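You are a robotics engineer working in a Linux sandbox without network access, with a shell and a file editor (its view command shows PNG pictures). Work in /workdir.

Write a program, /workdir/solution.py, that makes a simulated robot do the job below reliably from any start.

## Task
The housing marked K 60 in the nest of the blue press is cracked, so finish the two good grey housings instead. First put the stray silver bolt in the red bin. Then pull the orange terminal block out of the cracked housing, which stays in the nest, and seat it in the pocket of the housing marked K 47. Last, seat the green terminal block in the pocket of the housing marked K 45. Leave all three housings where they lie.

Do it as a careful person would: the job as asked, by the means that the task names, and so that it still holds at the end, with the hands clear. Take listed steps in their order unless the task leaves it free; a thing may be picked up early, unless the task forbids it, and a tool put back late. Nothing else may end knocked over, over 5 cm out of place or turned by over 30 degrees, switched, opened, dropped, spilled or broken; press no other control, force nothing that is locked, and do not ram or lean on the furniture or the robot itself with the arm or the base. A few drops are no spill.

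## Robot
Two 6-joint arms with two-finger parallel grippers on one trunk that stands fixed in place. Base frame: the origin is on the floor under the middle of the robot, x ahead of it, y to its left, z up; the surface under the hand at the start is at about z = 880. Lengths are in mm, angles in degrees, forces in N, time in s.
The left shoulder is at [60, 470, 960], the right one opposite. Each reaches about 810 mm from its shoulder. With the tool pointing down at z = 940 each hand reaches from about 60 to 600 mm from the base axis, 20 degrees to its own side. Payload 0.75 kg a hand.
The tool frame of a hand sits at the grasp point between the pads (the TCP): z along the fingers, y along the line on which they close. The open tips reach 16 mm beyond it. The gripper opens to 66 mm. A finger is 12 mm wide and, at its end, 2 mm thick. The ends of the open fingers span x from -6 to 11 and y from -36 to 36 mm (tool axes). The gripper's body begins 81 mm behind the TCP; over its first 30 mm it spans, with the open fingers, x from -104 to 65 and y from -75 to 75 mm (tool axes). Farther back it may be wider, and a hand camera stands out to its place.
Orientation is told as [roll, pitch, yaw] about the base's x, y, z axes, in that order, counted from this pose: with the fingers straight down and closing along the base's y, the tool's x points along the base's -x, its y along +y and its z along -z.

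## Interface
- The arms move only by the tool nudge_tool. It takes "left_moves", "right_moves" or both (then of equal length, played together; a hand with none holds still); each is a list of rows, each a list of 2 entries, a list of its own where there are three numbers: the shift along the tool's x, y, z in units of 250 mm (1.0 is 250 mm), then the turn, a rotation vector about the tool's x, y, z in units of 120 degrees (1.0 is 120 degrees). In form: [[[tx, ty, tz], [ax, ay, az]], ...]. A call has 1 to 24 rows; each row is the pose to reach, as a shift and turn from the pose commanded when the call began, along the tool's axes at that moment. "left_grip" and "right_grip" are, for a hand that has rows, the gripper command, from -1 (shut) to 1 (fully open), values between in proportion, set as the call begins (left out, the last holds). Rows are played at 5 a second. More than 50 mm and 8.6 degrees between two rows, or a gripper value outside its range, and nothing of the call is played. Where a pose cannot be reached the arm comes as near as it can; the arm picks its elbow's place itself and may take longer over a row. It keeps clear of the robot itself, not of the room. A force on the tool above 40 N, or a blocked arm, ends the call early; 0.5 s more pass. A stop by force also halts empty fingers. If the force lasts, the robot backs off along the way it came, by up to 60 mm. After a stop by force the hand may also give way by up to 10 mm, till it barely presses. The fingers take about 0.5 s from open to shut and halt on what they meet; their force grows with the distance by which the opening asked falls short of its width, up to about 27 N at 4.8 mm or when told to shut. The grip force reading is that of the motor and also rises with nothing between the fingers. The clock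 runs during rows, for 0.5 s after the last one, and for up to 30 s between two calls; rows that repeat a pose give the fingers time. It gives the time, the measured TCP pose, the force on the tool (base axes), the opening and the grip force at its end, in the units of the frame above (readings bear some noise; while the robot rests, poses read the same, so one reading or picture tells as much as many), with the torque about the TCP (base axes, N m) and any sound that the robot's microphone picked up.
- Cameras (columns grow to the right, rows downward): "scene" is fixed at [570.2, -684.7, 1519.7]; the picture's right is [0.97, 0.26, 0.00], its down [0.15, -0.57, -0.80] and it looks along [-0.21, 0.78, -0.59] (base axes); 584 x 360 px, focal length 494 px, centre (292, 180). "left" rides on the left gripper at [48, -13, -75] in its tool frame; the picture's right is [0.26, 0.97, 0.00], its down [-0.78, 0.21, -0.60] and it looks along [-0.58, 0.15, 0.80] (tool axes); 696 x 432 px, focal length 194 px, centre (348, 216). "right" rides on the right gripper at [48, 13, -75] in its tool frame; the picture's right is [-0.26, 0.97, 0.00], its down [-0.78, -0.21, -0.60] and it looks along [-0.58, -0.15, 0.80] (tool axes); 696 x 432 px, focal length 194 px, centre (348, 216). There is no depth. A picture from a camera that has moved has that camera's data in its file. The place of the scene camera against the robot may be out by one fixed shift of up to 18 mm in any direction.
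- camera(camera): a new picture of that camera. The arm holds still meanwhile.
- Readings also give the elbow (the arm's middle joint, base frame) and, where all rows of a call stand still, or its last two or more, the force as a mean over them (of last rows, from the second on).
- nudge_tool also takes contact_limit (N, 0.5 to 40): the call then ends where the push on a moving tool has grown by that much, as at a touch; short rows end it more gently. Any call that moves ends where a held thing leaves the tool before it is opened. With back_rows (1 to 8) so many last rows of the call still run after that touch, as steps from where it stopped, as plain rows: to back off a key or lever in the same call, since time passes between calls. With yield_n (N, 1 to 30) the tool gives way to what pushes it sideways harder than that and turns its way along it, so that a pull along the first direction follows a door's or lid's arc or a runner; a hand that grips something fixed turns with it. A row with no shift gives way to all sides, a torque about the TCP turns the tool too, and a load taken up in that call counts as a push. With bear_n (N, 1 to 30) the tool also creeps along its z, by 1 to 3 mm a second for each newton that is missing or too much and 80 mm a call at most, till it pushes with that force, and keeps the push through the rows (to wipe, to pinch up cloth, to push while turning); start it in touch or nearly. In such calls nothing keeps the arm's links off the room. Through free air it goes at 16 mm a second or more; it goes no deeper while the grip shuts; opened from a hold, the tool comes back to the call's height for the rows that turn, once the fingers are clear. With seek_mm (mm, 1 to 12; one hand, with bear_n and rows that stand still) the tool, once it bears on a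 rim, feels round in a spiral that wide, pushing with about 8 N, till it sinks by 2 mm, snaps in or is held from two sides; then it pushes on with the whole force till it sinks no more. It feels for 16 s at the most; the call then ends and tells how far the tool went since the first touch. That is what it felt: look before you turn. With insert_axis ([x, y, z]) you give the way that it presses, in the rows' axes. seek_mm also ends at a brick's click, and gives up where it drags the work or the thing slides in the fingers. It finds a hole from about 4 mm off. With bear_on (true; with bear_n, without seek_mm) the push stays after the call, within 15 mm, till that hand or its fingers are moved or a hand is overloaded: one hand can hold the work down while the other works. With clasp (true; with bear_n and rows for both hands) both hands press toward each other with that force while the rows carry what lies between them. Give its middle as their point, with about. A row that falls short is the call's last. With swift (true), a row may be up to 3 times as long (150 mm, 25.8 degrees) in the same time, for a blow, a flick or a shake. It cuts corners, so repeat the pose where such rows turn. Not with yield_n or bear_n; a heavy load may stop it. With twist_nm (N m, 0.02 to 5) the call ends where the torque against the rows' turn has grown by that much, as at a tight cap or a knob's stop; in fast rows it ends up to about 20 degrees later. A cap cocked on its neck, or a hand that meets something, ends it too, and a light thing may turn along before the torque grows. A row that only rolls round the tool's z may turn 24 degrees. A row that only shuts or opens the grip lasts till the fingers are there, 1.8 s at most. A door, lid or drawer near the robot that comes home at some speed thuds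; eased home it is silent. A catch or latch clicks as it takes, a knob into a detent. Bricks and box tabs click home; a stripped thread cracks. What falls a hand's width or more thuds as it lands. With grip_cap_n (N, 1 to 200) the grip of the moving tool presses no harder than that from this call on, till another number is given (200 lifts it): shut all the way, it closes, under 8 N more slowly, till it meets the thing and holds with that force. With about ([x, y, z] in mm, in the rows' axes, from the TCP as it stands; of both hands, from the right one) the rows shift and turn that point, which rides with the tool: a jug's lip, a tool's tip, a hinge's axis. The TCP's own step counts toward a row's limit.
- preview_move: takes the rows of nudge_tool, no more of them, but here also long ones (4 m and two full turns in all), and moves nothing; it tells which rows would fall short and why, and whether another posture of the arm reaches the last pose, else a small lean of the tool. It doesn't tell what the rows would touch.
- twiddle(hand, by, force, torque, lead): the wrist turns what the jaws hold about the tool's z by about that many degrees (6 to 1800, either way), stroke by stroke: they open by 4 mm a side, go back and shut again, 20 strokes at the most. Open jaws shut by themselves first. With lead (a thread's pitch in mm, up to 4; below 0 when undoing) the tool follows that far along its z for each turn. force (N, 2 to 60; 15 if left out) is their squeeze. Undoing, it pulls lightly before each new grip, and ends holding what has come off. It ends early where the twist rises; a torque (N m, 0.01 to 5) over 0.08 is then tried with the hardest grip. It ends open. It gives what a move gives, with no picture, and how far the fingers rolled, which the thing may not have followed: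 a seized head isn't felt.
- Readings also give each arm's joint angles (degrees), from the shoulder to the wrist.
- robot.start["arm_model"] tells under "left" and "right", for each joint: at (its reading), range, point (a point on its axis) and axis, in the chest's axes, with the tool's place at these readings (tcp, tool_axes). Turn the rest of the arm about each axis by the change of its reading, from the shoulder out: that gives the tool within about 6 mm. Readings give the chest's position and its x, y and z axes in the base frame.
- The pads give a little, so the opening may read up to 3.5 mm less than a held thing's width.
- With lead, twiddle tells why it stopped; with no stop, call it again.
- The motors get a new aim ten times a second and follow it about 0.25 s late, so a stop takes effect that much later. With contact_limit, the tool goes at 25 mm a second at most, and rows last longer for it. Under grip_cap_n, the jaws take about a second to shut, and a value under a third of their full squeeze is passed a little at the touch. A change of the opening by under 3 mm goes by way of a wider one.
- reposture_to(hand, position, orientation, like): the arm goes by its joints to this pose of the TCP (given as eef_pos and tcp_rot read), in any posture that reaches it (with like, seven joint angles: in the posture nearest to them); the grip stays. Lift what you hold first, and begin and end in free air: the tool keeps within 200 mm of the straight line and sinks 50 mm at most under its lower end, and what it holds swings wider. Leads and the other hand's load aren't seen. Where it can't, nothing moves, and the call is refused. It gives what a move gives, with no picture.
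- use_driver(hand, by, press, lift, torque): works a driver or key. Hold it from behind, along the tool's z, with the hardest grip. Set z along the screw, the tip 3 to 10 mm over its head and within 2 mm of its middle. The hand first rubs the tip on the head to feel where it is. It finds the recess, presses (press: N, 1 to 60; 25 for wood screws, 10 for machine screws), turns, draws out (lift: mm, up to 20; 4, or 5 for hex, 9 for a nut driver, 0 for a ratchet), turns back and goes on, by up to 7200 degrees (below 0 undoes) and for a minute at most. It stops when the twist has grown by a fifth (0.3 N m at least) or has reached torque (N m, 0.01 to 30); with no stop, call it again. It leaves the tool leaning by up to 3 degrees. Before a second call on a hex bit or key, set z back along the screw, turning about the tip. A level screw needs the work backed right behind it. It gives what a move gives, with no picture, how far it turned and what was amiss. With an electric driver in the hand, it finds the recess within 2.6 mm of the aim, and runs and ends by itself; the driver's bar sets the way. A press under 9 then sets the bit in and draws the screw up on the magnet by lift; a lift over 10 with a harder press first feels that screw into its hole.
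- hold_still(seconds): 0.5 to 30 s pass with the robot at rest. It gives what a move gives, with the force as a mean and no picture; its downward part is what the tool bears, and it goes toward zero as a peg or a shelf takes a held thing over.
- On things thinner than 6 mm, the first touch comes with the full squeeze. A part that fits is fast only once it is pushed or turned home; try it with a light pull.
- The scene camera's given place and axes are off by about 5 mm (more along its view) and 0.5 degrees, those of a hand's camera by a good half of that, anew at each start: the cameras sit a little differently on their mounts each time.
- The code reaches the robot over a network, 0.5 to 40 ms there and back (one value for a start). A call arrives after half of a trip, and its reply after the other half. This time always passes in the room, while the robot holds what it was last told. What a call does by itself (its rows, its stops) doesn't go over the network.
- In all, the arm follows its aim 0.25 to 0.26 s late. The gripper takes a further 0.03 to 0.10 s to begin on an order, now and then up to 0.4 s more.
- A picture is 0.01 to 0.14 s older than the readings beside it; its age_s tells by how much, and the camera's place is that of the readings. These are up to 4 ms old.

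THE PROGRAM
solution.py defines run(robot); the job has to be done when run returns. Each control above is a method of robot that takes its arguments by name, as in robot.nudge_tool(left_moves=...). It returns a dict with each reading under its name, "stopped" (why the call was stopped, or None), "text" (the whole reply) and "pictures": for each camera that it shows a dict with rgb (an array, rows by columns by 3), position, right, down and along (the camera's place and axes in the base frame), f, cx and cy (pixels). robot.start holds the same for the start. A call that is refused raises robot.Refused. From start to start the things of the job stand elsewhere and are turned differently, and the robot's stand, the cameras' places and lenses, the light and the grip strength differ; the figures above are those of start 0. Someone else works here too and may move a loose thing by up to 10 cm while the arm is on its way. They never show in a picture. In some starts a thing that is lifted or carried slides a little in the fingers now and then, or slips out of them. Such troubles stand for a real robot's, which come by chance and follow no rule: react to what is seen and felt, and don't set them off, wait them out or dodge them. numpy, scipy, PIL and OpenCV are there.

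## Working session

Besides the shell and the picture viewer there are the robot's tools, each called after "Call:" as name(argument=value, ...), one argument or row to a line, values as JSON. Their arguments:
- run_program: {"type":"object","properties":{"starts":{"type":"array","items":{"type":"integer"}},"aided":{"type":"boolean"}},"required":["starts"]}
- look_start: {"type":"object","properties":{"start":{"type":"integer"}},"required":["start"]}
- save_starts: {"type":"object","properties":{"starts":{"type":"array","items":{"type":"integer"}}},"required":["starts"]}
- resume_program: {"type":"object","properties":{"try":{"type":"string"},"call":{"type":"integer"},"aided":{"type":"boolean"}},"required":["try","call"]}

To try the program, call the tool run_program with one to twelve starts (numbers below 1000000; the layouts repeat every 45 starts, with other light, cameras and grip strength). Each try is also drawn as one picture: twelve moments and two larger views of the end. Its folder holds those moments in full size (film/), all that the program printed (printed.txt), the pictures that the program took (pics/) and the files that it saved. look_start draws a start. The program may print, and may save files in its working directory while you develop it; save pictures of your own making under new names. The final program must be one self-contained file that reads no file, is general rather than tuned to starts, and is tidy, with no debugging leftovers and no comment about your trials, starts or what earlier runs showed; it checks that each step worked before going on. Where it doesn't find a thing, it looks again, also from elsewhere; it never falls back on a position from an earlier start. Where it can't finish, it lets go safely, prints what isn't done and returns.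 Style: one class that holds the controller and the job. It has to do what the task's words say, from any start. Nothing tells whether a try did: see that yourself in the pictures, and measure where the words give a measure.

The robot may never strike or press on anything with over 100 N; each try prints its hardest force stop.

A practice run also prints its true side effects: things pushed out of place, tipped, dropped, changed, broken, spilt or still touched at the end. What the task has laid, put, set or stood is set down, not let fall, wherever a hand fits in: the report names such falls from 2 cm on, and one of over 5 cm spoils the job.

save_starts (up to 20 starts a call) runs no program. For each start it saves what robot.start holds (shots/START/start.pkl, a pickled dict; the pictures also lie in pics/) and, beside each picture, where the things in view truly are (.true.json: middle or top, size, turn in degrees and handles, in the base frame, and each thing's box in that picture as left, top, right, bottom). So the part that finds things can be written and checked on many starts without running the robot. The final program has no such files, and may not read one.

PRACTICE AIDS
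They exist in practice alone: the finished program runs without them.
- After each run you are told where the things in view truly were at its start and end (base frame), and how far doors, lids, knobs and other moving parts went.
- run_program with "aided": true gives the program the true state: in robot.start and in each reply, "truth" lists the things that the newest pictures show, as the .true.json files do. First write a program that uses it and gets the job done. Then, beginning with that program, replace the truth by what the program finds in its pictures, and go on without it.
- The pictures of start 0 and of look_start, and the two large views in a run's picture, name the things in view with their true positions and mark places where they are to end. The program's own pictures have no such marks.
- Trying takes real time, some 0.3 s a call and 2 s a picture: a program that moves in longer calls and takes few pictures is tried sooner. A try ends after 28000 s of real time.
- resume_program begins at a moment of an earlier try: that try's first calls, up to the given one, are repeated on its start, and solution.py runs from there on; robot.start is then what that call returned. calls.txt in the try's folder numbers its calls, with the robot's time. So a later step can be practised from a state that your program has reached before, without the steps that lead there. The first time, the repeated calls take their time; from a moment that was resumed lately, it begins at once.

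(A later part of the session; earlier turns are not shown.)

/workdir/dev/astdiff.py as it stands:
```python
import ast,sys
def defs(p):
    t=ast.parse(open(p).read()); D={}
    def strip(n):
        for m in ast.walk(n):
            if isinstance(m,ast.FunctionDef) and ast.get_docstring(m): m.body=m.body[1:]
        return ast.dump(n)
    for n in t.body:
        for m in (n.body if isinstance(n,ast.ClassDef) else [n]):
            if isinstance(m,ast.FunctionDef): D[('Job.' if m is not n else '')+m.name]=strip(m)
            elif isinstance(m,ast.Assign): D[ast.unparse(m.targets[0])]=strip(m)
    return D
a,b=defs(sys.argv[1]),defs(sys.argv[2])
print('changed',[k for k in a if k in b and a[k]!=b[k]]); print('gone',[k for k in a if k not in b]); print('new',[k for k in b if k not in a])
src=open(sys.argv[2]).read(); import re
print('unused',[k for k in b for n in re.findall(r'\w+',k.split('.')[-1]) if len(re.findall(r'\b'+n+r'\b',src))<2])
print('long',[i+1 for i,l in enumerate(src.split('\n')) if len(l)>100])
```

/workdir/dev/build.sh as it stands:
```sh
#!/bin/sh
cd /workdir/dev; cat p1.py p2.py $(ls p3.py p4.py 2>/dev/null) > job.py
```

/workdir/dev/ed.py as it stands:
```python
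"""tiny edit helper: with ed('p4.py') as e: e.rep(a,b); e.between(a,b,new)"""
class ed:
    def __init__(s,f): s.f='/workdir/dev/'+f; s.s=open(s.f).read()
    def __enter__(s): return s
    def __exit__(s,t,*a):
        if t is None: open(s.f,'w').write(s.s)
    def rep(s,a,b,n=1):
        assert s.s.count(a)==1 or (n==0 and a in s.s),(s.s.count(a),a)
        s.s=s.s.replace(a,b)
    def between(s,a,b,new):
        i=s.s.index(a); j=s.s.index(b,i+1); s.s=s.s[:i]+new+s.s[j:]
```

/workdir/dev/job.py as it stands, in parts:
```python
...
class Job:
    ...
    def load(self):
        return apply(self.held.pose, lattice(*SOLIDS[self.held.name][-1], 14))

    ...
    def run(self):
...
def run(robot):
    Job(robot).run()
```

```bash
            options += [SimpleNamespace(hand=hand, pose=grasps.poses[i], opening=grasps.openings[i],
                                        cost=costs[i]) for i in np.argsort(costs)[:25]]
        return sorted(options, key=lambda option: option.cost)

    def seating_costs(self, hand, grasps, housing, skip=()):
        """What speaks against seating a block that is gripped so, without changing the grip."""
        tools = self.things[housing] @ SEATED @ grasps
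        tips, eyes = apply(grasps, [FINGERTIP])[:, 0], (grasps @ self.mount[hand])[:, :3, 3]
        fitting = (tips[:, 2] > -1) & (eyes[:, 2] > 48) & (grasps[:, 2, 2] < -0.68)
        costs = np.full(len(grasps), np.inf)
        if fitting.any():
            openings = np.where(np.abs(grasps[fitting, 0, 1]) > 0.7, 43, 33)
            costs[fitting] = self.strain(hand, tools[fitting], openings, (housing, *skip))
        side_shows = np.clip((np.abs(eyes) - BLOCK_HALF)[:, :2].max(axis=1) / 15, 0, 1)
        return costs + np.maximum(75 - eyes[:, 2], 0) / 15 + 0.8 * (1 - side_shows)

    def viewpoints(self, place, count, spread):
        """The nearer hand, and poses from which its camera sees a place from different sides."""
        hand = self.nearer_hand(place, 40)
        heading, tilt = combinations(range(0, 360, 15), (0, 15, 30, 45, -15, -30, -45))
        tools = self.above(hand, pointing(place, heading, tilt), max(60, BENCH + 115 - place[2]))
        joints = arm_joints(self.shoulder[hand], tools)
        gaps = self.clearance(apply(tools, hand_points(hand, FULL_OPENING))).min(axis=1)
        eyes = (tools @ self.mount[hand])[:, :3, 3]
        hidden = self.clearance(np.linspace(eyes, place, 40)[:-8], ["bench"]).min(axis=0) < 4
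        effort = np.abs(tilt) / 20 + np.abs(joints[:, 5]) / 120 + 2 * stretch_costs(joints)
        costs = np.where((joint_room(joints) > 0) & (gaps > 22), effort + 10 * hidden, np.inf)
        chosen = []
        while len(chosen) < count and np.isfinite(costs.min()):
            chosen.append(costs.argmin())
            costs[np.linalg.norm(eyes - eyes[chosen[-1]], axis=1) < spread] = np.inf
        return hand, tools[chosen]

    # ------------------------------------------------------------------------------- seeing

    def find_mount(self, hand):
        """Where the camera truly sits on the hand, from the fingers' outline in its picture."""
        picture = self.robot.start["pictures"][hand]
        view = make_view(picture, inverse(self.reading(hand)) @ camera_pose(picture))
        view.rgb = np.minimum(view.rgb, 120)
        edges, slack = finger_edges(self.state[hand + "_opening"]), (3, 3, 3, 0.3, 0.3, 0.3)
        fits = [fit_edges(view, level(x, y, 0), edges, (12, 8, 5, 3, 2, 2), slack, expected=pose())
                for x, y in ((0, 0), (3, 3), (3, -3), (-3, 3), (-3, -3))]
        return inverse(max(fits, key=lambda fit: fit.marks).pose) @ view.camera

    def look(self):
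        picture = self.robot.camera(camera=self.hand)["pictures"][self.hand]
        view = make_view(picture, self.tool() @ self.mount[self.hand])
        view.blind = silhouette(view, finger_solids(self.tool(), self.opening()), 3)
        return view

    def look_at_scene(self):
        picture = self.robot.camera(camera="scene")["pictures"]["scene"]
        return make_view(picture, camera_pose(picture))

    def look_around(self, place, count, spread=60):
        """Views of a place from up to count sides, each taken only when it is asked for."""
        hand, tools = self.viewpoints(place, count, spread)
        for tool in tools:
            self.work_with(hand)
            self.travel(tool)
            if self.opening() < 45:
                self.grip(FULL_OPENING)
            yield self.look()

    def look_into(self, housing, count):
        """Views of a housing; the one in the nest is looked at from in front of the press."""
        return self.look_around(apply(self.things[housing], (0, -60 * (housing == NEST), 0)), count)

    def level_on(self, view, frame, height, noise, top=np.eye(3)):
        """Learns the joints' offsets from a thing that lies flat at a known height.

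        Corrects the view's camera, and gives the thing's corrected pose.
        """
        hand, before = self.hand, self.tool()
        postures = self.joints(hand) + self.offsets[hand] + np.eye(7, 6, -1)
        frames = arm_tool(self.shoulder[hand], postures) @ inverse(before) @ frame
        miss, *others = np.c_[frames[:, 2, 3] - height, np.degrees(frames[:, :2, :3] @ top[2])]
        effect = np.transpose(others - miss)
        doubt = self.doubt[hand] + np.diag((OFFSET_SPREAD / 25) ** 2)
        scatter = effect @ doubt @ effect.T + np.diag((0.5, 0.16, 0.16)) * noise ** 2
        gain = doubt @ effect.T @ inverse(scatter)
        self.offsets[hand] = self.offsets[hand] - gain @ miss
        self.doubt[hand] = doubt - gain @ effect @ doubt
        change = self.tool() @ inverse(before)
        view.camera = change @ view.camera
        return change @ frame

    def spot_housing(self, view, near, reach):
        """The pose of a loose housing within reach mm of where it was, or None."""
        grey = hiding(view, view.blind | coloured(view))
        flat = level(*near[:2, 3], BENCH + RIM_HEIGHT, yaw_of(near))
        fit = fit_edges(grey, near, HOUSING_EDGES, (5, 3, 2, 2), (3, 3, 1.2, 0.3, 0.3, 1),
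                        expected=flat)
        if (fit.share < 0.65 or fit.marks < 12) and reach:
            guesses = [near] + housing_guesses(view, near[:2, 3] - reach, near[:2, 3] + reach, 3)
            fit = max((fit_housing(grey, guess) for guess in guesses),
                      key=lambda fit: min(fit.marks, 60) - gap_between(near, fit.pose)[0] / 10)
        in_place = fit.count > 30 and gap_between(near, fit.pose)[0] < 2.5
        if fit.share > 0.55 and (fit.marks > 12 or in_place):
            return self.level_on(view, fit.pose, BENCH + RIM_HEIGHT, max(1, 120 / fit.count) ** 2)
        return None

    def see_housing(self, view, name, reach):
        frame = self.spot_housing(view, self.things[name], reach)
        if frame is None or read_label(view, frame) not in (name, None):
            return False
        self.things[name] = frame
        return True

    def see_near_housing(self, view, place, radius=200):
        """Updates the housing nearest to a place, if it shows, and gives its name."""
        name = min(HOUSINGS, key=lambda name: np.linalg.norm(self.things[name][:3, 3] - place))
        near = np.linalg.norm(self.things[name][:3, 3] - place) < radius
        return name if near and self.see_housing(view, name, 120) else None

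    def see_bin(self, view):
        """Updates the bin's pose where enough of it shows."""
        slack = (10, 10, 0.5, 0.3, 0.3, 3)
        fit = fit_bin(view, self.things["bin"], slack)
        red = np.mean(colour_mask(view, "red") & ~view.blind)
        if not fit.sure and red > 0.04 and (frame := find_bin(view)) is not None:
            fit = fit_bin(view, frame, slack)
        if fit.sure:
            self.things["bin"] = level(*fit.pose[:2, 3], BENCH, yaw_of(fit.pose))
        return fit.sure

    def note_nest(self, frame):
        self.things.update({"press": frame, NEST: frame, "orange": frame @ SEATED})

    def see_nest(self, view):
        """Updates the press and the cracked housing with the orange block in it."""
        frame, tint = self.things[NEST], TINTS["orange"]
        edges = np.vstack([NEST_EDGES, SEATED_EDGES])
        if view.camera[2, 3] - frame[2, 3] > 55:
            fit = fit_housing(view, frame, edges, tint)
            for blob in colour_blobs(view, "orange", frame[2, 3] + 8)[:3]:
                if fit.share < 0.55 and np.linalg.norm(blob.place - frame[:3, 3]) < 70:
                    guess = level(*blob.place[:2], frame[2, 3], yaw_of(frame))
                    fit = fit_housing(view, guess, edges, tint)
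        else:
            guess = slide_onto_edges(view, [frame], edges, 4, tint)
            fit = fit_edges(view, guess, edges, (4, 3, 2, 2), [1.5] * 3 + [0.1] * 3, tint, frame)
        if fit.share < 0.45 or fit.count < 25:
            return False
        noise = max(1, 120 / fit.count)
        self.note_nest(self.level_on(view, fit.pose, BENCH + NEST_RIM_HEIGHT, noise))
        return True

    def see_block(self, view, colour, afresh=False):
        """Updates a loose block's pose; afresh, it may lie anywhere in the view and on any side."""
        near = self.things[colour]
        self.see_near_housing(view, near[:3, 3], 110)
        by_bin = silhouette(view, solids_at(self.things["bin"], [BIN_BOX]), 25)
        view = hiding(view, view.blind | by_bin & colour_mask(view, "red"))
        fit = fit_block(view, colour, near, (4, 4, 4, 1.5, 1.5, 3))
        if afresh or not fit.sure:
            blobs = [blob for blob in colour_blobs(view, colour, BENCH + 14) if on_bench(blob.place)
                     and 15 < blob.width < 75 and np.linalg.norm(blob.place - near[:3, 3]) < 200]
            if not blobs:
                return False
            fit = find_block(view, colour, blobs[0])
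            if not fit.sure or fit.marks < 6:
                self.things[colour] = fit.pose if fit.sure else level(*blobs[0].place)
                return False
        top = upper_side(fit.pose)
        flat = angle_between(fit.pose[:3, :3] @ top[2], UP) < 8
        if flat and self.clearance(np.r_[fit.pose[:2, 3], BENCH + 2], (colour, "bench")) > 8:
            height = BENCH + np.abs(top[2]) @ BLOCK_HALF
            fit.pose = squared(self.level_on(view, fit.pose, height, 3.7, top), UP)
        self.things[colour] = fit.pose
        return True

    def see_held_block(self, view):
        """Measures how the block sits in the fingers, and hides it in the view."""
        tool = self.tool()
        expected = tool @ self.held.pose
        rims = [self.things[name][2, 3] for name in (NEST, *HOUSINGS)
                if level_gap(self.things[name], expected) < 8]
        fit = fit_held_block(view, self.held.name, expected, tool, max(rims, default=0))
        seen = fit.share > 0.45 and fit.cover > min(0.8, 1.35 - fit.share) and fit.marks > 4
        if seen:
            slid = np.any(np.greater(gap_between(expected, fit.pose), (2, 3)))
            frame = fit.pose if slid else nudged(expected, twist_between(expected, fit.pose) / 2)
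            self.held.pose = inverse(tool) @ frame
        view.blind |= silhouette(view, [apply(tool @ self.held.pose, BLOCK_CORNERS)], 3)
        return seen

    def see_bolt(self, view):
        """Checks that the bolt still lies where it did, and corrects its place."""
        lie = bolt_lie(self.things["bolt"])
        self.see_near_housing(view, lie[:3])
        lie, shine = (find_standing_bolt([view], lie[:3], 12) if lie[4] > 80 else
                      refine_bolt([view], lie, np.array([2, 2, 0.2, 1, 1])))
        if shine > 0.3:
            self.things["bolt"] = bolt_pose(lie)
        return shine > 0.3

    def is_seated(self, view, colour, housing):
        if not (self.see_nest(view) if housing == NEST else self.see_housing(view, housing, 120)):
            return False
        seat, slack = self.things[housing], (1, 1, 4, 3, 3, 2)
        fit = fit_edges(view, seat, SEATED_EDGES, (6, 4, 3, 2, 2), slack, TINTS[colour])
        miss = twist_between(seat, fit.pose)
        return fit.share > 0.55 and np.abs(miss[:3]).max() < 2.2 and np.abs(miss[3:]).max() < 5

    def sits_in(self, colour, housing):
        """Whether a block that was last seen at a housing is seated in it."""
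        if level_gap(self.things[colour], self.things[housing]) >= 60:
            return False
        return any(self.is_seated(view, colour, housing) for view in self.look_into(housing, 2))

    def is_binned(self, name):
        return distance_from(self.things[name][:3, 3], self.things["bin"], [BIN_SHADOW]) < -6

    # ------------------------------------------------------------------------------ finding

    def note_layout(self, view):
        """Notes the press, the bin and the green block where they are still unknown."""
        if "press" not in self.things and (frame := find_press(view)) is not None:
            self.note_nest(frame)
        if "bin" not in self.things and (frame := find_bin(view)) is not None:
            self.things["bin"] = frame
        if "green" not in self.things and (place := block_place(view, "green")) is not None:
            self.things["green"] = level(*place)

    def name_housing(self, guess):
        """Reads the label of a housing that was seen from afar, and gives the guess's error."""
        for view in self.look_around(apply(guess, (25, 0, 0)), 3):
            frame = self.spot_housing(view, guess, 120)
            if frame is not None and (name := read_label(view, frame)):
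                self.things[name] = frame
                return frame[:3, 3] - guess[:3, 3]
        return None

    def survey(self):
        """Finds all but the bolt by the scene camera, and what that misses by the hands' cameras."""
        wanted = {"press", "bin", "green", *HOUSINGS}
        first = self.look_at_scene()
        self.note_layout(first)
        for hand in HANDS:
            self.work_with(hand)
        self.park()
        second = self.look_at_scene()
        self.note_layout(second)
        guesses, nest = [], self.things.get(NEST, pose())
        for new in find_housings(first) + find_housings(second):
            if all(gap_between(new, old)[0] > 60 for old in (nest, *guesses)):
                guesses.append(new)
        guesses.sort(key=lambda guess: -guess[1, 3])
        errors = [error for error in map(self.name_housing, guesses)
                  if error is not None and np.linalg.norm(error) < 45]
        if errors:
            for name in self.things.keys() - set(HOUSINGS):
                self.things[name] = shifted(self.things[name], np.mean(errors, axis=0))
        for place in search_places(self.shoulder["right"]):
            if wanted <= self.things.keys():
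                break
            for view in self.look_around(place + 70 * UP, 2):
                self.note_layout(view)
                for guess in find_housings(view):
                    if all(gap_between(guess, frame)[0] > 40 for frame in self.things.values()):
                        self.name_housing(guess)
        if missing := wanted - self.things.keys():
            raise RuntimeError("not found: " + ", ".join(sorted(missing)))
        return True

    def inspect_block(self, colour, place, leads=2):
        """Looks at a place from up to three sides, and goes after a block that shows to one side."""
        self.things[colour] = level(*place)
        for view in self.look_around(place, 3, spread=115):
            seen = self.see_block(view, colour, afresh=True)
            shown = np.r_[self.things[colour][:2, 3], BENCH + 15]
            self.see_bin(view)
            if leads and np.linalg.norm(shown - place) > 55:
                return self.inspect_block(colour, shown, leads - 1)
            if seen:
                return True
        return False

    def find_loose_block(self, colour):
        """Looks where the block was, then where the scene camera shows it, then everywhere."""
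        last = self.things[colour][:3, 3]
        if self.inspect_block(colour, last):
            return
        self.park()
        shown = block_place(self.look_at_scene(), colour)
        places = ([] if shown is None else [shown]) + search_places(last)
        if not any(self.inspect_block(colour, place) for place in places):
            raise RuntimeError(f"the {colour} block is not to be seen")

    def bench_views(self, place):
        """Three views of the bench around a place, brought into line by a housing if one shows."""
        views, anchors = [], []
        for view in self.look_around(place, 3):
            name = self.see_near_housing(view, place)
            self.see_bin(view)
            bench, *press = solids_at(self.things["press"], (BENCH_TOP, *PRESS_BOXES))
            elsewhere = silhouette(view, press, 5) | ~silhouette(view, [bench], 10)
            views.append(hiding(view, view.blind | elsewhere))
            anchors.append((name, self.things.get(name)))
        for view, (name, frame) in zip(views, anchors):
            if name and gap_between(frame, self.things[name])[0] < 12:
                view.camera = self.things[name] @ inverse(frame) @ view.camera
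        return views

    def find_stray_bolt(self):
        """Looks where the bolt was, then round the housings, then all over the bench."""
        places = [self.things[name][:3, 3] for name in ("bolt", *HOUSINGS) if name in self.things]
        for place in places + search_places(places[0]):
            for _ in range(3):
                views = self.bench_views(place)
                lie, shine = find_bolt(views, [self.things[name] for name in HOUSINGS])
                if shine < 0.6 and len(views) > 1:
                    standing, gleam = find_standing_bolt(views, place, 130)
                    if gleam > 0.5:
                        return bolt_pose(standing)
                if lie is None or max(glint(view, lie[None])[0] for view in views) < 0.5:
                    break
                if shine > 0.45 and np.linalg.norm(lie[:2] - place[:2]) < 75:
                    return bolt_pose(lie)
                place = lie[:3]
        raise RuntimeError("the bolt is not to be seen")

    # ----------------------------------------------------------- picking up and setting down

    def pick(self, name, grasps_for, sequel, see, skip):
        """Plans a grip, steers into it by the camera, and closes the fingers."""
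        for _ in range(5):
            grasps = grasps_for(self.things[name])
            grasp = self.ranked_grasps(name, grasps, sequel, skip)[0]
            if name != "bin":
                unhindered = self.ranked_grasps(name, grasps, sequel, (*skip, "bin"))
                if self.make_room(name, unhindered, grasp):
                    continue
            if np.isinf(grasp.cost):
                raise RuntimeError(f"{name}: no hand can get a grip")
            self.work_with(grasp.hand)
            hover = self.above(self.hand, self.things[name] @ grasp.pose, self.HOVER - 15)
            if np.all(np.less(gap_between(self.tool(), hover), (35, 14))):
                break
            self.travel(hover)
            self.track(name, see, 30 if name == "bin" else 60)
        else:
            raise RuntimeError(f"{name}: no settled plan for a grip")
        self.grip(grasp.opening)
        for height in (50, 25, 10, 0, 0, 0):
            goal = self.above(self.hand, self.things[name] @ grasp.pose, height)
            self.move(goal, 15 if height else 5)
            self.track(name, see, 12, close=height < 30 or name == "bin")
            if gap_between(self.tool(), self.things[name] @ grasp.pose)[0] < 1.6:
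                break
        self.grip(0, rows=4)
        if self.opening() < (0.3 if name == "bin" else 5):
            self.grip(grasp.opening)
            raise RuntimeError(f"{name}: the fingers closed on nothing")
        self.held = SimpleNamespace(name=name, pose=inverse(self.tool()) @ self.things.pop(name),
                                    width=self.opening(), tries=0)

    def track(self, name, see, tolerance, close=False):
        """Looks for a thing again on the way to it; from close by it need not show clearly."""
        before, view = self.things[name], self.look()
        seen = see(view)
        if not (seen or close) or gap_between(before, self.things[name])[0] > tolerance:
            raise RuntimeError(f"{name}: not where it was")
        if not seen:
            self.things[name] = before
        if name != "bin":
            self.see_bin(view)

    def pick_block(self, colour, housing, in_nest=False):
        """Grips a block so that it can be seated, or else so that it can be stood upright."""
        def sequel(hand, grasps):
            return np.minimum(self.seating_costs(hand, grasps, housing, [colour]),
                              4 + set_down_costs(inverse(grasps)).min(axis=1))

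        if in_nest:
            self.pick(colour, lambda block: block_grasps(block, (0, 4, -4), 8.5), sequel,
                      self.see_nest, (colour, NEST))
        else:
            self.pick(colour, lambda block: block_grasps(block, (0, 10, -10, 22, -22), 9), sequel,
                      lambda view: self.see_block(view, colour), (colour,))
            centred = shifted(self.held.pose, (0, -self.held.pose[1, 3], 0))
            self.held.pose = squared(centred, (0, 1, 0))

    def release(self, spare):
        held, self.held = self.held, None
        self.things[held.name] = self.tool() @ held.pose
        self.grip(self.opening() + spare, rows=3)

    def lay_down(self, goal):
        self.move(self.above(self.hand, goal, 25))
        self.move(raised(goal, 8), 8)
        self.press(raised(goal, -1))
        self.release(14)
        self.rise(self.HOVER - 15)

    def set_down(self, shoulder):
        """Puts what the hand holds on a free part of the bench, within easy reach of a shoulder."""
        hand, tool = self.hand, self.tool()
        spots = combinations(range(270, 640, 25), range(-450, 451, 25), [BENCH + 10]).T
        gaps = np.minimum(self.clearance(spots, ["bench"]), self.inland(spots) - 15)
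        way, reach = np.linalg.norm([spots - tool[:3, 3], spots - shoulder], axis=2)
        spot_costs = way / 150 + np.maximum(75 - gaps, 0) / 12 + np.maximum(reach - 470, 0) / 40
        tilt_costs = set_down_costs(self.held.pose)
        spot, heading, tilt = np.int32(combinations(np.flatnonzero(gaps > 40), range(0, 360, 15),
                                                    np.argsort(tilt_costs)[:3]))
        tools = pointing(spots[spot], heading, SET_DOWN_TILTS[tilt])
        tools = lowered_onto(tools, self.load(), BENCH)
        joints = arm_joints(self.shoulder[hand], tools)
        effort = np.abs(joints - arm_joints(self.shoulder[hand], tool)).max(axis=1) / 150
        costs = spot_costs[spot] + tilt_costs[tilt] + effort
        costs[joint_room(joints) <= 5] = np.inf
        likely = np.argsort(costs)[:600]
        costs = costs[likely] + self.strain(hand, tools[likely], self.opening() + 14)
        if np.isinf(costs.min()):
            raise RuntimeError("no free place on the bench")
        goal = tools[likely[costs.argmin()]]
        self.travel(self.above(hand, goal, 40))
        self.lay_down(goal)

    # ------------------------------------------------------------------------------ the bin

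    def place_in_bin(self):
        """The tool's pose for laying what it holds on the bin's floor."""
        sideways = (0, 20, -20, 40, -40)
        x, y, heading, tilt = combinations(sideways, sideways, range(0, 360, 30),
                                           range(-30, 46, 15))
        tools = self.things["bin"] @ pointing(np.c_[x, y, 0 * x], heading, tilt)
        tools = lowered_onto(tools, self.load(), BENCH + BIN_FLOOR + 2)
        heights = (tools @ self.held.pose)[:, 2, 3] - BENCH
        turning = np.abs(tools - self.tool())[:, :3, :3].max(axis=(1, 2))
        costs = (self.strain(self.hand, tools, self.opening() + 14) + (x * x + y * y) / 1000
                 + heights / 6 + turning)
        if np.isinf(costs.min()):
            raise RuntimeError("the bin is out of reach")
        return tools[costs.argmin()]

    def lay_bolt_in_bin(self):
        for _ in range(3):
            before, goal = self.things["bin"], self.place_in_bin()
            self.travel(self.above(self.hand, goal, self.HOVER + 15))
            seen = self.see_bin(self.look())
            if not seen and (frame := find_bin(self.look_at_scene())) is not None:
                self.things["bin"] = frame
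            if gap_between(before, self.things["bin"])[0] < 25:
                break
        goal = self.place_in_bin()
        self.travel(self.above(self.hand, goal, self.HOVER))
        self.lay_down(goal)
        view, lie = self.look(), bolt_lie(self.things["bolt"])
        lie, shine = refine_bolt([view], lie, np.array([10, 10, 3, 15, 10]))
        if shine > 0.4:
            self.things["bolt"] = bolt_pose(lie)
        if not self.see_bin(view) and shine <= 0.4:
            raise RuntimeError("neither the bolt nor the bin is in sight")

    def free_slides(self, shifts, margin):
        """The shifts by which the bin can slide without nearing a thing or the bench's edge."""
        frame = self.things["bin"]
        free = self.inland(frame[:3, 3] + shifts) >= min(70, self.inland(frame[:3, 3]))
        stages = np.linspace(0, shifts, 8)[:, :, None]
        for name in self.things.keys() - {"bin"}:
            points = np.vstack([lattice(*box, 20) for box in SOLIDS[name]])
            points = apply(self.things[name], points)
            points = points[points[:, 2] < BENCH + BIN_HEIGHT]
            if len(points) and not self.is_binned(name):
                gaps = distance_from(points - stages, frame, [BIN_SHADOW]).min(axis=2)
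                free &= gaps.min(axis=0) >= np.minimum(margin, gaps[0] - 1.5)
        return shifts[free]

    def crowding(self, name, grasp, shifts):
        """How much the bin would be in the way of a grip after each of several shifts."""
        way = np.array([self.above(grasp.hand, self.things[name] @ grasp.pose, height)
                        for height in (0, 25, 55)])
        points = apply(way, hand_points(grasp.hand, grasp.opening)).reshape(-1, 3)
        points = points[points[:, 2] < BENCH + BIN_HEIGHT + 25]
        gaps = distance_from(points - shifts[:, None], self.things["bin"], [BIN_BOX]).min(axis=1)
        return np.where(gaps > 3, (np.maximum(24 - gaps, 0) / 7) ** 2, np.inf)

    def make_room(self, name, grasps, hindered):
        """Slides the bin out of the way of a grip, if that is much better than the hindered one."""
        present = hindered.cost + self.crowding(name, hindered, np.zeros((1, 3)))[0] / 2
        if present < grasps[0].cost + 4 or self.is_binned(name):
            return False
        heading, distance = combinations(range(0, 360, 15), (25, 45, 65, 90, 120))
        shifts = self.free_slides(about("z", heading)[:, :, 0] * distance[:, None], 18)
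        costs = np.min([each.cost + self.crowding(name, each, shifts) for each in grasps], axis=0)
        costs += np.linalg.norm([shifts, self.bin_trail[-1] + shifts], axis=2).sum(axis=0) / 150
        helps = costs.min(initial=np.inf) + 3 < present
        if helps:
            self.slide_bin(shifts[costs.argmin()])
        return helps

    def slide_bin(self, shift):
        def sequel(hand, grasps):
            return self.strain(hand, shifted(self.things["bin"], shift) @ grasps, 40, ["bin"])

        self.pick("bin", bin_grasps, sequel, self.see_bin, ())
        start = self.tool()
        try:
            self.move(shifted(start, shift + 3 * UP), 8)
        finally:
            self.bin_trail.append(self.bin_trail[-1] + (self.tool() - start)[:3, 3] * (1, 1, 0))
            self.release(30)
        self.rise(60)
        self.see_bin(self.look())

    def return_bin(self):
        """Slides the bin back to its place, or else as far back along its trail as it can go."""
        errors = combinations(range(-24, 25, 6), range(-24, 25, 6), [0]).T
        for stop, place in enumerate(self.bin_trail):
            back = place - self.bin_trail[-1]
            if np.linalg.norm(back) < 20:
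                break
            shifts = self.free_slides(back + errors, 8)
            misses = np.linalg.norm(shifts - back, axis=1)
            if misses.min(initial=np.inf) < np.linalg.norm(back) - 15:
                self.slide_bin(shifts[misses.argmin()])
                del self.bin_trail[max(stop, 1):-1]
                break
        return np.linalg.norm(self.bin_trail[-1]) < 40

    # ---------------------------------------------------------------------------- inserting

    def misfit(self, housing, reach=0):
        """Measures the held block's shift and turn from its seat, in the housing's axes."""
        before, view = self.things[housing], self.look()
        seen = [self.see_held_block(view), self.see_housing(view, housing, reach)]
        if not (all(seen) if reach else any(seen)):
            raise RuntimeError(f"{housing}: block and pocket are not both in sight")
        if level_gap(before, self.things[housing]) > 20:
            raise RuntimeError(f"{housing}: not where it was")
        misfit = twist_between(SEATED, inverse(self.things[housing]) @ self.tool() @ self.held.pose)
        if np.linalg.norm(misfit[3:]) > 12:
            raise RuntimeError(f"{housing}: the block is turned against the pocket")
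        return misfit

    def depth_in(self, housing):
        """How far the highest corner of the held block's underside is below the pocket's rim."""
        return -apply(nudged(SEATED, self.misfit(housing)), BLOCK_CORNERS[::2])[:, 2].max()

    def over_seat(self, housing, height, aside=(0, 0)):
        """The tool's pose that holds the block at a height over its seat."""
        return self.things[housing] @ shifted(SEATED, (*aside, height)) @ inverse(self.held.pose)

    def sighting_pose(self, housing):
        """A pose over a housing from which the fingers and the held block hide little of it."""
        hand, sideways = self.hand, (0, 20, -20, 40, -40, 60, -60)
        shifts = combinations(sideways, sideways, [0]).T
        tools = shifted(self.above(hand, self.over_seat(housing, 0), 55), shifts)
        view = make_view(self.robot.start["pictures"][hand], self.mount[hand])
        view.blind = silhouette(view, finger_solids(pose(), self.opening()) + [self.load()], 6)
        shown = [min(len(visible_edges(view, frame, HOUSING_EDGES)[0]), 200)
                 for frame in inverse(tools) @ self.things[housing]]
        gaps = self.clearance(apply(tools, self.body())).min(axis=1)
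        joints = arm_joints(self.shoulder[hand], tools)
        merits = shown - np.linalg.norm(shifts, axis=1) - 30 * stretch_costs(joints)
        possible = (joint_room(joints) > 0) & (gaps >= min(20, gaps[0]))
        return tools[np.where(possible, merits, -np.inf).argmax()]

    def enter_pocket(self, housing, aside):
        """Lines the block up just over the rim and lowers it; tells whether it went in."""
        for _ in range(4):
            self.move(self.over_seat(housing, POCKET_DEPTH + 4, aside), 6)
            misfit = self.misfit(housing)
            if np.abs(misfit[:2] - aside).max() < 0.8 and np.abs(misfit[3:]).max() < 2.5:
                break
        self.press(self.over_seat(housing, POCKET_DEPTH - 3.5, aside))
        if self.depth_in(housing) < 1.2:
            return False
        self.press(self.over_seat(housing, POCKET_DEPTH - 7, aside))
        return self.depth_in(housing) > 3.5

    def insert(self, housing):
        """Brings the held block into a pocket, presses it home and lets go."""
        self.travel(self.sighting_pose(housing))
        self.misfit(housing, 130)
        self.travel(self.over_seat(housing, 28))
        self.misfit(housing)
        if not any(self.enter_pocket(housing, aside) for aside in FEELING_PATTERN):
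            raise RuntimeError(f"{housing}: the block does not enter the pocket")
        self.press(self.over_seat(housing, 1))
        unloaded = self.aim[self.hand]
        for _ in range(3):
            self.sink(3)
            if self.misfit(housing)[2] < 1.2:
                break
        self.send([unloaded])
        self.release(6)
        self.move(raised(self.tool(), 20), 7)
        self.rise(30)

    # -------------------------------------------------------------------------------- steps

    def bin_bolt(self):
        if not self.held:
            self.things["bolt"] = self.find_stray_bolt()
            if not self.is_binned("bolt"):
                self.pick("bolt", bolt_grasps, lambda hand, grasps: 0, self.see_bolt, ("bolt",))
                self.rise(self.HOVER)
        if self.held:
            self.lay_bolt_in_bin()
        if self.is_binned("bolt"):
            del self.things["bolt"]
        return "bolt" not in self.things

    def pull_orange(self):
        if self.held or gap_between(self.things["orange"], self.things[NEST] @ SEATED)[0] > 5:
            return True
        for view in self.look_into(NEST, 3):
            if self.see_nest(view):
                self.see_bin(view)
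                break
        self.pick_block("orange", "K 47", in_nest=True)
        start, nest = self.tool(), self.things[NEST]
        self.move(raised(start, 18), 4)
        view = self.look()
        self.see_held_block(view)
        stayed, lifted = (fit_edges(view, frame, NEST_EDGES, (4, 3, 2, 2), [1.5] * 6).count
                          for frame in (nest, self.tool() @ inverse(start) @ nest))
        if lifted > stayed + 15:
            self.lay_down(start)
            raise RuntimeError("the cracked housing came up with the block")
        self.rise(16)
        return True

    def seat(self, colour, housing):
        """Takes a block one stage nearer to its seat, and tells whether it is seated."""
        if not self.held and self.sits_in(colour, housing):
            return True
        if not self.held and colour == "orange" and self.sits_in(colour, NEST):
            self.pull_orange()
        if not self.held:
            self.find_loose_block(colour)
            self.pick_block(colour, housing)
            self.rise(30)
            self.see_held_block(self.look())
        self.held.tries += 1
        in_vain = self.held.tries > 3
        if in_vain or self.seating_costs(self.hand, inverse(self.held.pose)[None], housing)[0] > 9:
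            self.set_down(self.shoulder[self.nearer_hand(self.things[housing][:3, 3])])
            views = self.look_into(housing, 3)
            if in_vain and not any(self.see_housing(view, housing, 130) for view in views):
                raise RuntimeError(f"{housing} is not to be seen")
            return False
        self.insert(housing)
        return self.is_seated(self.look(), colour, housing)

    def clear_hands(self):
        if self.held:
            self.set_down(self.shoulder[self.hand])
        self.park()
        return True

    def attempt(self, step, tries):
        """Takes a step up again and again till it has worked, or its tries or time are spent."""
        deadline = self.state["time_s"] + self.PATIENCE
        while tries and self.state["time_s"] < deadline:
            tries -= 1
            try:
                if step():
                    return True
            except self.setbacks as setback:
                print("Setback:", setback)
                with suppress(*self.setbacks):
                    if self.hand and self.tool()[2, 3] < BENCH + 110:
                        self.rise(35)
        return False

    def run(self):
        steps = [("finding the things on the bench", self.survey, 2),
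                 ("putting the bolt in the red bin", self.bin_bolt, 14),
                 ("pulling the orange block out of K 60", self.pull_orange, 8),
                 ("seating the orange block in K 47", lambda: self.seat("orange", "K 47"), 20),
                 ("seating the green block in K 45", lambda: self.seat("green", "K 45"), 20)]
        undone = [name for name, _, _ in steps]
        for name, step, tries in steps:
            if undone == [name]:
                self.attempt(self.return_bin, 3)
            if not self.attempt(step, tries):
                break
            undone.remove(name)
        if self.held:
            self.attempt(self.clear_hands, 3)
        if not self.attempt(self.return_bin, 3):
            undone.append("sliding the bin back")
        if not self.attempt(self.clear_hands, 3):
            undone.append("clearing the hands")
        print("Not done: " + "; ".join(undone) if undone else "The job is done.")


def run(robot):
    Job(robot).run()
E
cat > e2.py <<'E'
from ed import ed
with ed('p2.py') as e:
    e.rep('''def block_place(''','''def fit_held_block(view, colour, expected, tool, rim):
    """The best fit of a block that may have slid in the fingers; it is hidden below height rim."""
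    solid = apply(expected, BLOCK_CORNERS)
    proud = np.maximum(solid, (-np.inf, -np.inf, rim + 1.5))
    bare = hiding(view, grown(silhouette(view, [solid]) & ~silhouette(view, [proud]), 3))
    steady = fit_block(bare, colour, expected, (2, 2, 2, 0.7, 0.7, 3))
    loose = fit_block(bare, colour, expected, (3, 3, 3, 4, 4, 4))
    loose = fit_block(bare, colour, loose.pose, (3, 3, 3, 4, 4, 4))
    slid = loose.score > steady.score + 0.1 and loose.cover > steady.cover - 0.02
    fit = loose if slid else steady
    near = silhouette(view, [apply(expected, 1.6 * BLOCK_CORNERS)])
    if fit.score < 1.7 and (blobs := colour_blobs(hiding(view, ~near), colour, expected[2, 3])):
        turns = combinations(range(-24, 25, 8), range(-60, 61, 8), range(-24, 25, 8)).T
        guesses = nudged(expected, np.c_[0 * turns, turns @ tool[:3, :3].T])
        turned = match_block(bare, colour, blobs[0].mask, guesses, [8] * 6, 40)
        if turned.marks > 6 and turned.score > fit.score + 0.1:
            return turned
    return fit


def block_place(''')
    e.rep('''def find_press(''','''def search_places(near):
    """Places all over the bench, the nearest first."""
    places = combinations((330, 520), (-330, -160, 0, 160, 330), [BENCH + 15]).T
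    return sorted(places, key=lambda place: np.linalg.norm(place - near))


def find_press(''')
with ed('p3.py') as e:
    e.between('def combinations(','def pointing','')
    e.rep('''SET_DOWN_TILTS = np.arange(-45, 56, 5)
''','''SET_DOWN_TILTS = np.arange(-45, 56, 5)
# The places, against the middle of a pocket, at which a block is offered to it in turn.
FEELING_PATTERN = [(0, 0), (0, 0), (0, 0), (0.8, 0), (-0.8, 0), (0, 0.8), (0, -0.8),
                   (1, 1), (1, -1), (-1, 1), (-1, -1)]
''')
with ed('p1.py') as e:
    e.rep('''def corners(low, high):''','''def combinations(*choices):
    """All ways to take one of each list of choices, as one array for each list."""
    return np.array(list(product(*choices)), float).T


def corners(low, high):''')
with ed('p4.py') as e:
    e.rep('hand, rows, step = self.hand, [], 30 if self.held else 48','hand, rows, stride = self.hand, [], 30 if self.held else 48')
    e.rep('aim, step, 8.4))','aim, stride, 8.4))')
E
PYTHONPATH=. python3 e2.py; sh build.sh; python3 astdiff.py job_v3.py job.py; grep -n "# -----" -B3 job.py | head -40; ls replay.py t28.py t38.py t34.py; grep -l "arm_links\|resting_axes\|COLOURS\[" *.py | tr '\n' ' '
```

```text
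changed ['HOUSING_BOXES', 'SOLIDS', 'edge_prism', 'block_edges', 'BIN_EDGES', 'COLOURS', 'grown', 'silhouette', 'colour_mask', 'coloured', 'colour_blobs', 'slide_onto_edges', 'find_edges', 'fit_edges', 'match_boxes', 'find_press', 'fit_bin', 'slopes', 'housing_guesses', 'find_housings', 'read_label', 'upper_side', 'fit_block', 'cropped', 'match_block', 'find_block', 'block_place', 'bolt_axes', 'find_standing_bolt', 'find_bolt', 'arm_joints', 'swing_between', 'pointing', 'bolt_grasps', 'Job.__init__', 'Job.tool', 'Job.guess_aim', 'Job.send', 'Job.check_hold', 'Job.grip', 'Job.follow', 'Job.sink', 'Job.above', 'Job.rise', 'Job.clearance', 'Job.strain', 'Job.viewpoints', 'Job.find_mount', 'Job.level_on', 'Job.spot_housing', 'Job.see_housing', 'Job.see_bin', 'Job.see_nest', 'Job.see_block', 'Job.see_held_block', 'Job.note_layout', 'Job.survey', 'Job.find_loose_block', 'Job.bench_views', 'Job.find_stray_bolt', 'Job.pick', 'Job.free_slides', 'Job.make_room', 'Job.pick_block', 'Job.set_down', 'Job.misfit', 'Job.sighting_pose', 'Job.insert', 'Job.is_seated', 'Job.sits_in', 'Job.lay_bolt_in_bin', 'Job.place_in_bin', 'Job.seat', 'Job.attempt', 'Job.run']
gone ['resting_axes', 'arm_links', 'Job.search_places']
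new ['solids_at', 'HOUSING_BODY', 'RESTING_AXES', 'TINTS', 'square', 'search_places', 'fit_held_block', 'arm_tool', 'FEELING_PATTERN', 'Job.nearer_hand', 'Job.note_nest']
unused ['Job.__init__']
long [1511, 1543]
19-UP = np.array([0.0, 0.0, 1.0])
20-
21-
22:# ---------------------------------------------------------------------------------- geometry
--
121-    return [apply(frame, corners(*box)) for box in boxes]
122-
123-
124:# ------------------------------------------------------------------------ shapes of the parts
--
286-                   (-58, -22, 34, 4, 25), (-72, -20, 24, 2, 25)], float)
287-
288-
289:# ------------------------------------------------------------------------------------ vision
--
870-    return max(results, key=lambda result: result[1], default=(None, 0.0))
871-
872-
873:# -------------------------------------------------------------------------------------- arms
--
977-    return np.min([box_distance(local, *box) for box in boxes], axis=0)
978-
979-
980:# ------------------------------------------------------------------------------------ grasps
--
1042-    return shifted(tools, np.outer(height - apply(tools, load)[..., 2].min(axis=1), UP))
1043-
1044-
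1045:# --------------------------------------------------------------------------------------- job
--
1071-        self.things = {}                 # the poses of all other things
1072-        self.bin_trail = [np.zeros(3)]   # the shifts of the bin from its place, one for each slide
1073-
1074:    # ------------------------------------------------------------------------------- moving
--
1214-            self.park()
1215-            self.hand = hand
1216-
1217:    # ----------------------------------------------------------------------------- planning
--
replay.py
t28.py
t34.py
t38.py
e1.py exp_trim.py job.py job_v1.py job_v2.py job_v3.py p2.py t1.py t14.py t22.py t23.py t5.py t8.py 
```

```bash
cd /workdir/dev; cat > e3.py <<'E'
from ed import ed
with ed('p4.py') as e:
    e.rep('''"""Finds all but the bolt by the scene camera, and what that misses by the hands' cameras."""''','''"""Finds all but the bolt by the scene camera, and what it misses by the hands' cameras."""''')
    e.rep('''"""Looks at a place from up to three sides, and goes after a block that shows to one side."""''','''"""Looks at a place from up to three sides, and goes after a block that shows off it."""''')
E
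PYTHONPATH=. python3 e3.py; sh build.sh; cat > same.py <<'E'
"""same.py RUN... : replay whole logs through job.py and compare the calls"""
import sys,pickle,numpy as np,cv2,job,time
class Diff(BaseException): pass
def unpack(o):
    for p in o.get('pictures',{}).values():
        if p['rgb'].ndim<3: p['rgb']=cv2.imdecode(p['rgb'],1)
    return o
class Fake:
    class Refused(Exception): pass
    def __init__(s,L): s.L=L; s.i=0; s.start=unpack(L[0][2]); s.worst=0
    def __getattr__(s,n):
        def f(**kw):
            s.i+=1; m,k,o=s.L[s.i]
            if m!=n or k.keys()!=kw.keys(): raise Diff(s.i,m,n)
            for a in k:
                if isinstance(k[a],str): continue
                if np.shape(k[a])!=np.shape(kw[a]): raise Diff(s.i,'shape')
                s.worst=max(s.worst,np.abs(np.subtract(k[a],kw[a])).max()*250)
                if s.worst>1: raise Diff(s.i,s.worst)
            return unpack(o)
        return f
for r in sys.argv[1:]:
    F=Fake(pickle.load(open(f'/workdir/runs/{r}/log.pkl','rb'))); t=time.time()
    try: job.run(F); print(r,'same',F.i,len(F.L)-1,'worst %.2g'%F.worst,'%.0fs'%(time.time()-t))
    except Diff as d: print(r,'DIFF',d)
E
(python3 same.py 025_start45 025_start53 025_start57 025_start66 > /tmp/a.txt 2>&1 &  python3 same.py 025_start49 025_start58 025_start68 025_start69 > /tmp/b.txt 2>&1; wait); cat /tmp/a.txt /tmp/b.txt
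```

```text
The job is done.
025_start45 same 234 234 worst 0 20s
Setback: bolt: slipped out of the fingers
The job is done.
025_start53 same 181 181 worst 0 23s
Setback: orange: slipped out of the fingers
The job is done.
025_start57 same 263 263 worst 0 21s
Setback: orange: not where it was
The job is done.
025_start66 same 193 193 worst 0 23s
The job is done.
025_start49 same 193 193 worst 0 27s
The job is done.
025_start58 same 171 171 worst 0 20s
The job is done.
025_start68 same 185 185 worst 0 17s
The job is done.
025_start69 same 190 190 worst 0 19s
```

```bash
cd /workdir; cp dev/job.py dev/job_v4.py; cp dev/wrapper.py solution.py; cat solution.py
```

```text
import sys; sys.path.insert(0,'/workdir/dev')
from tracer import run
```

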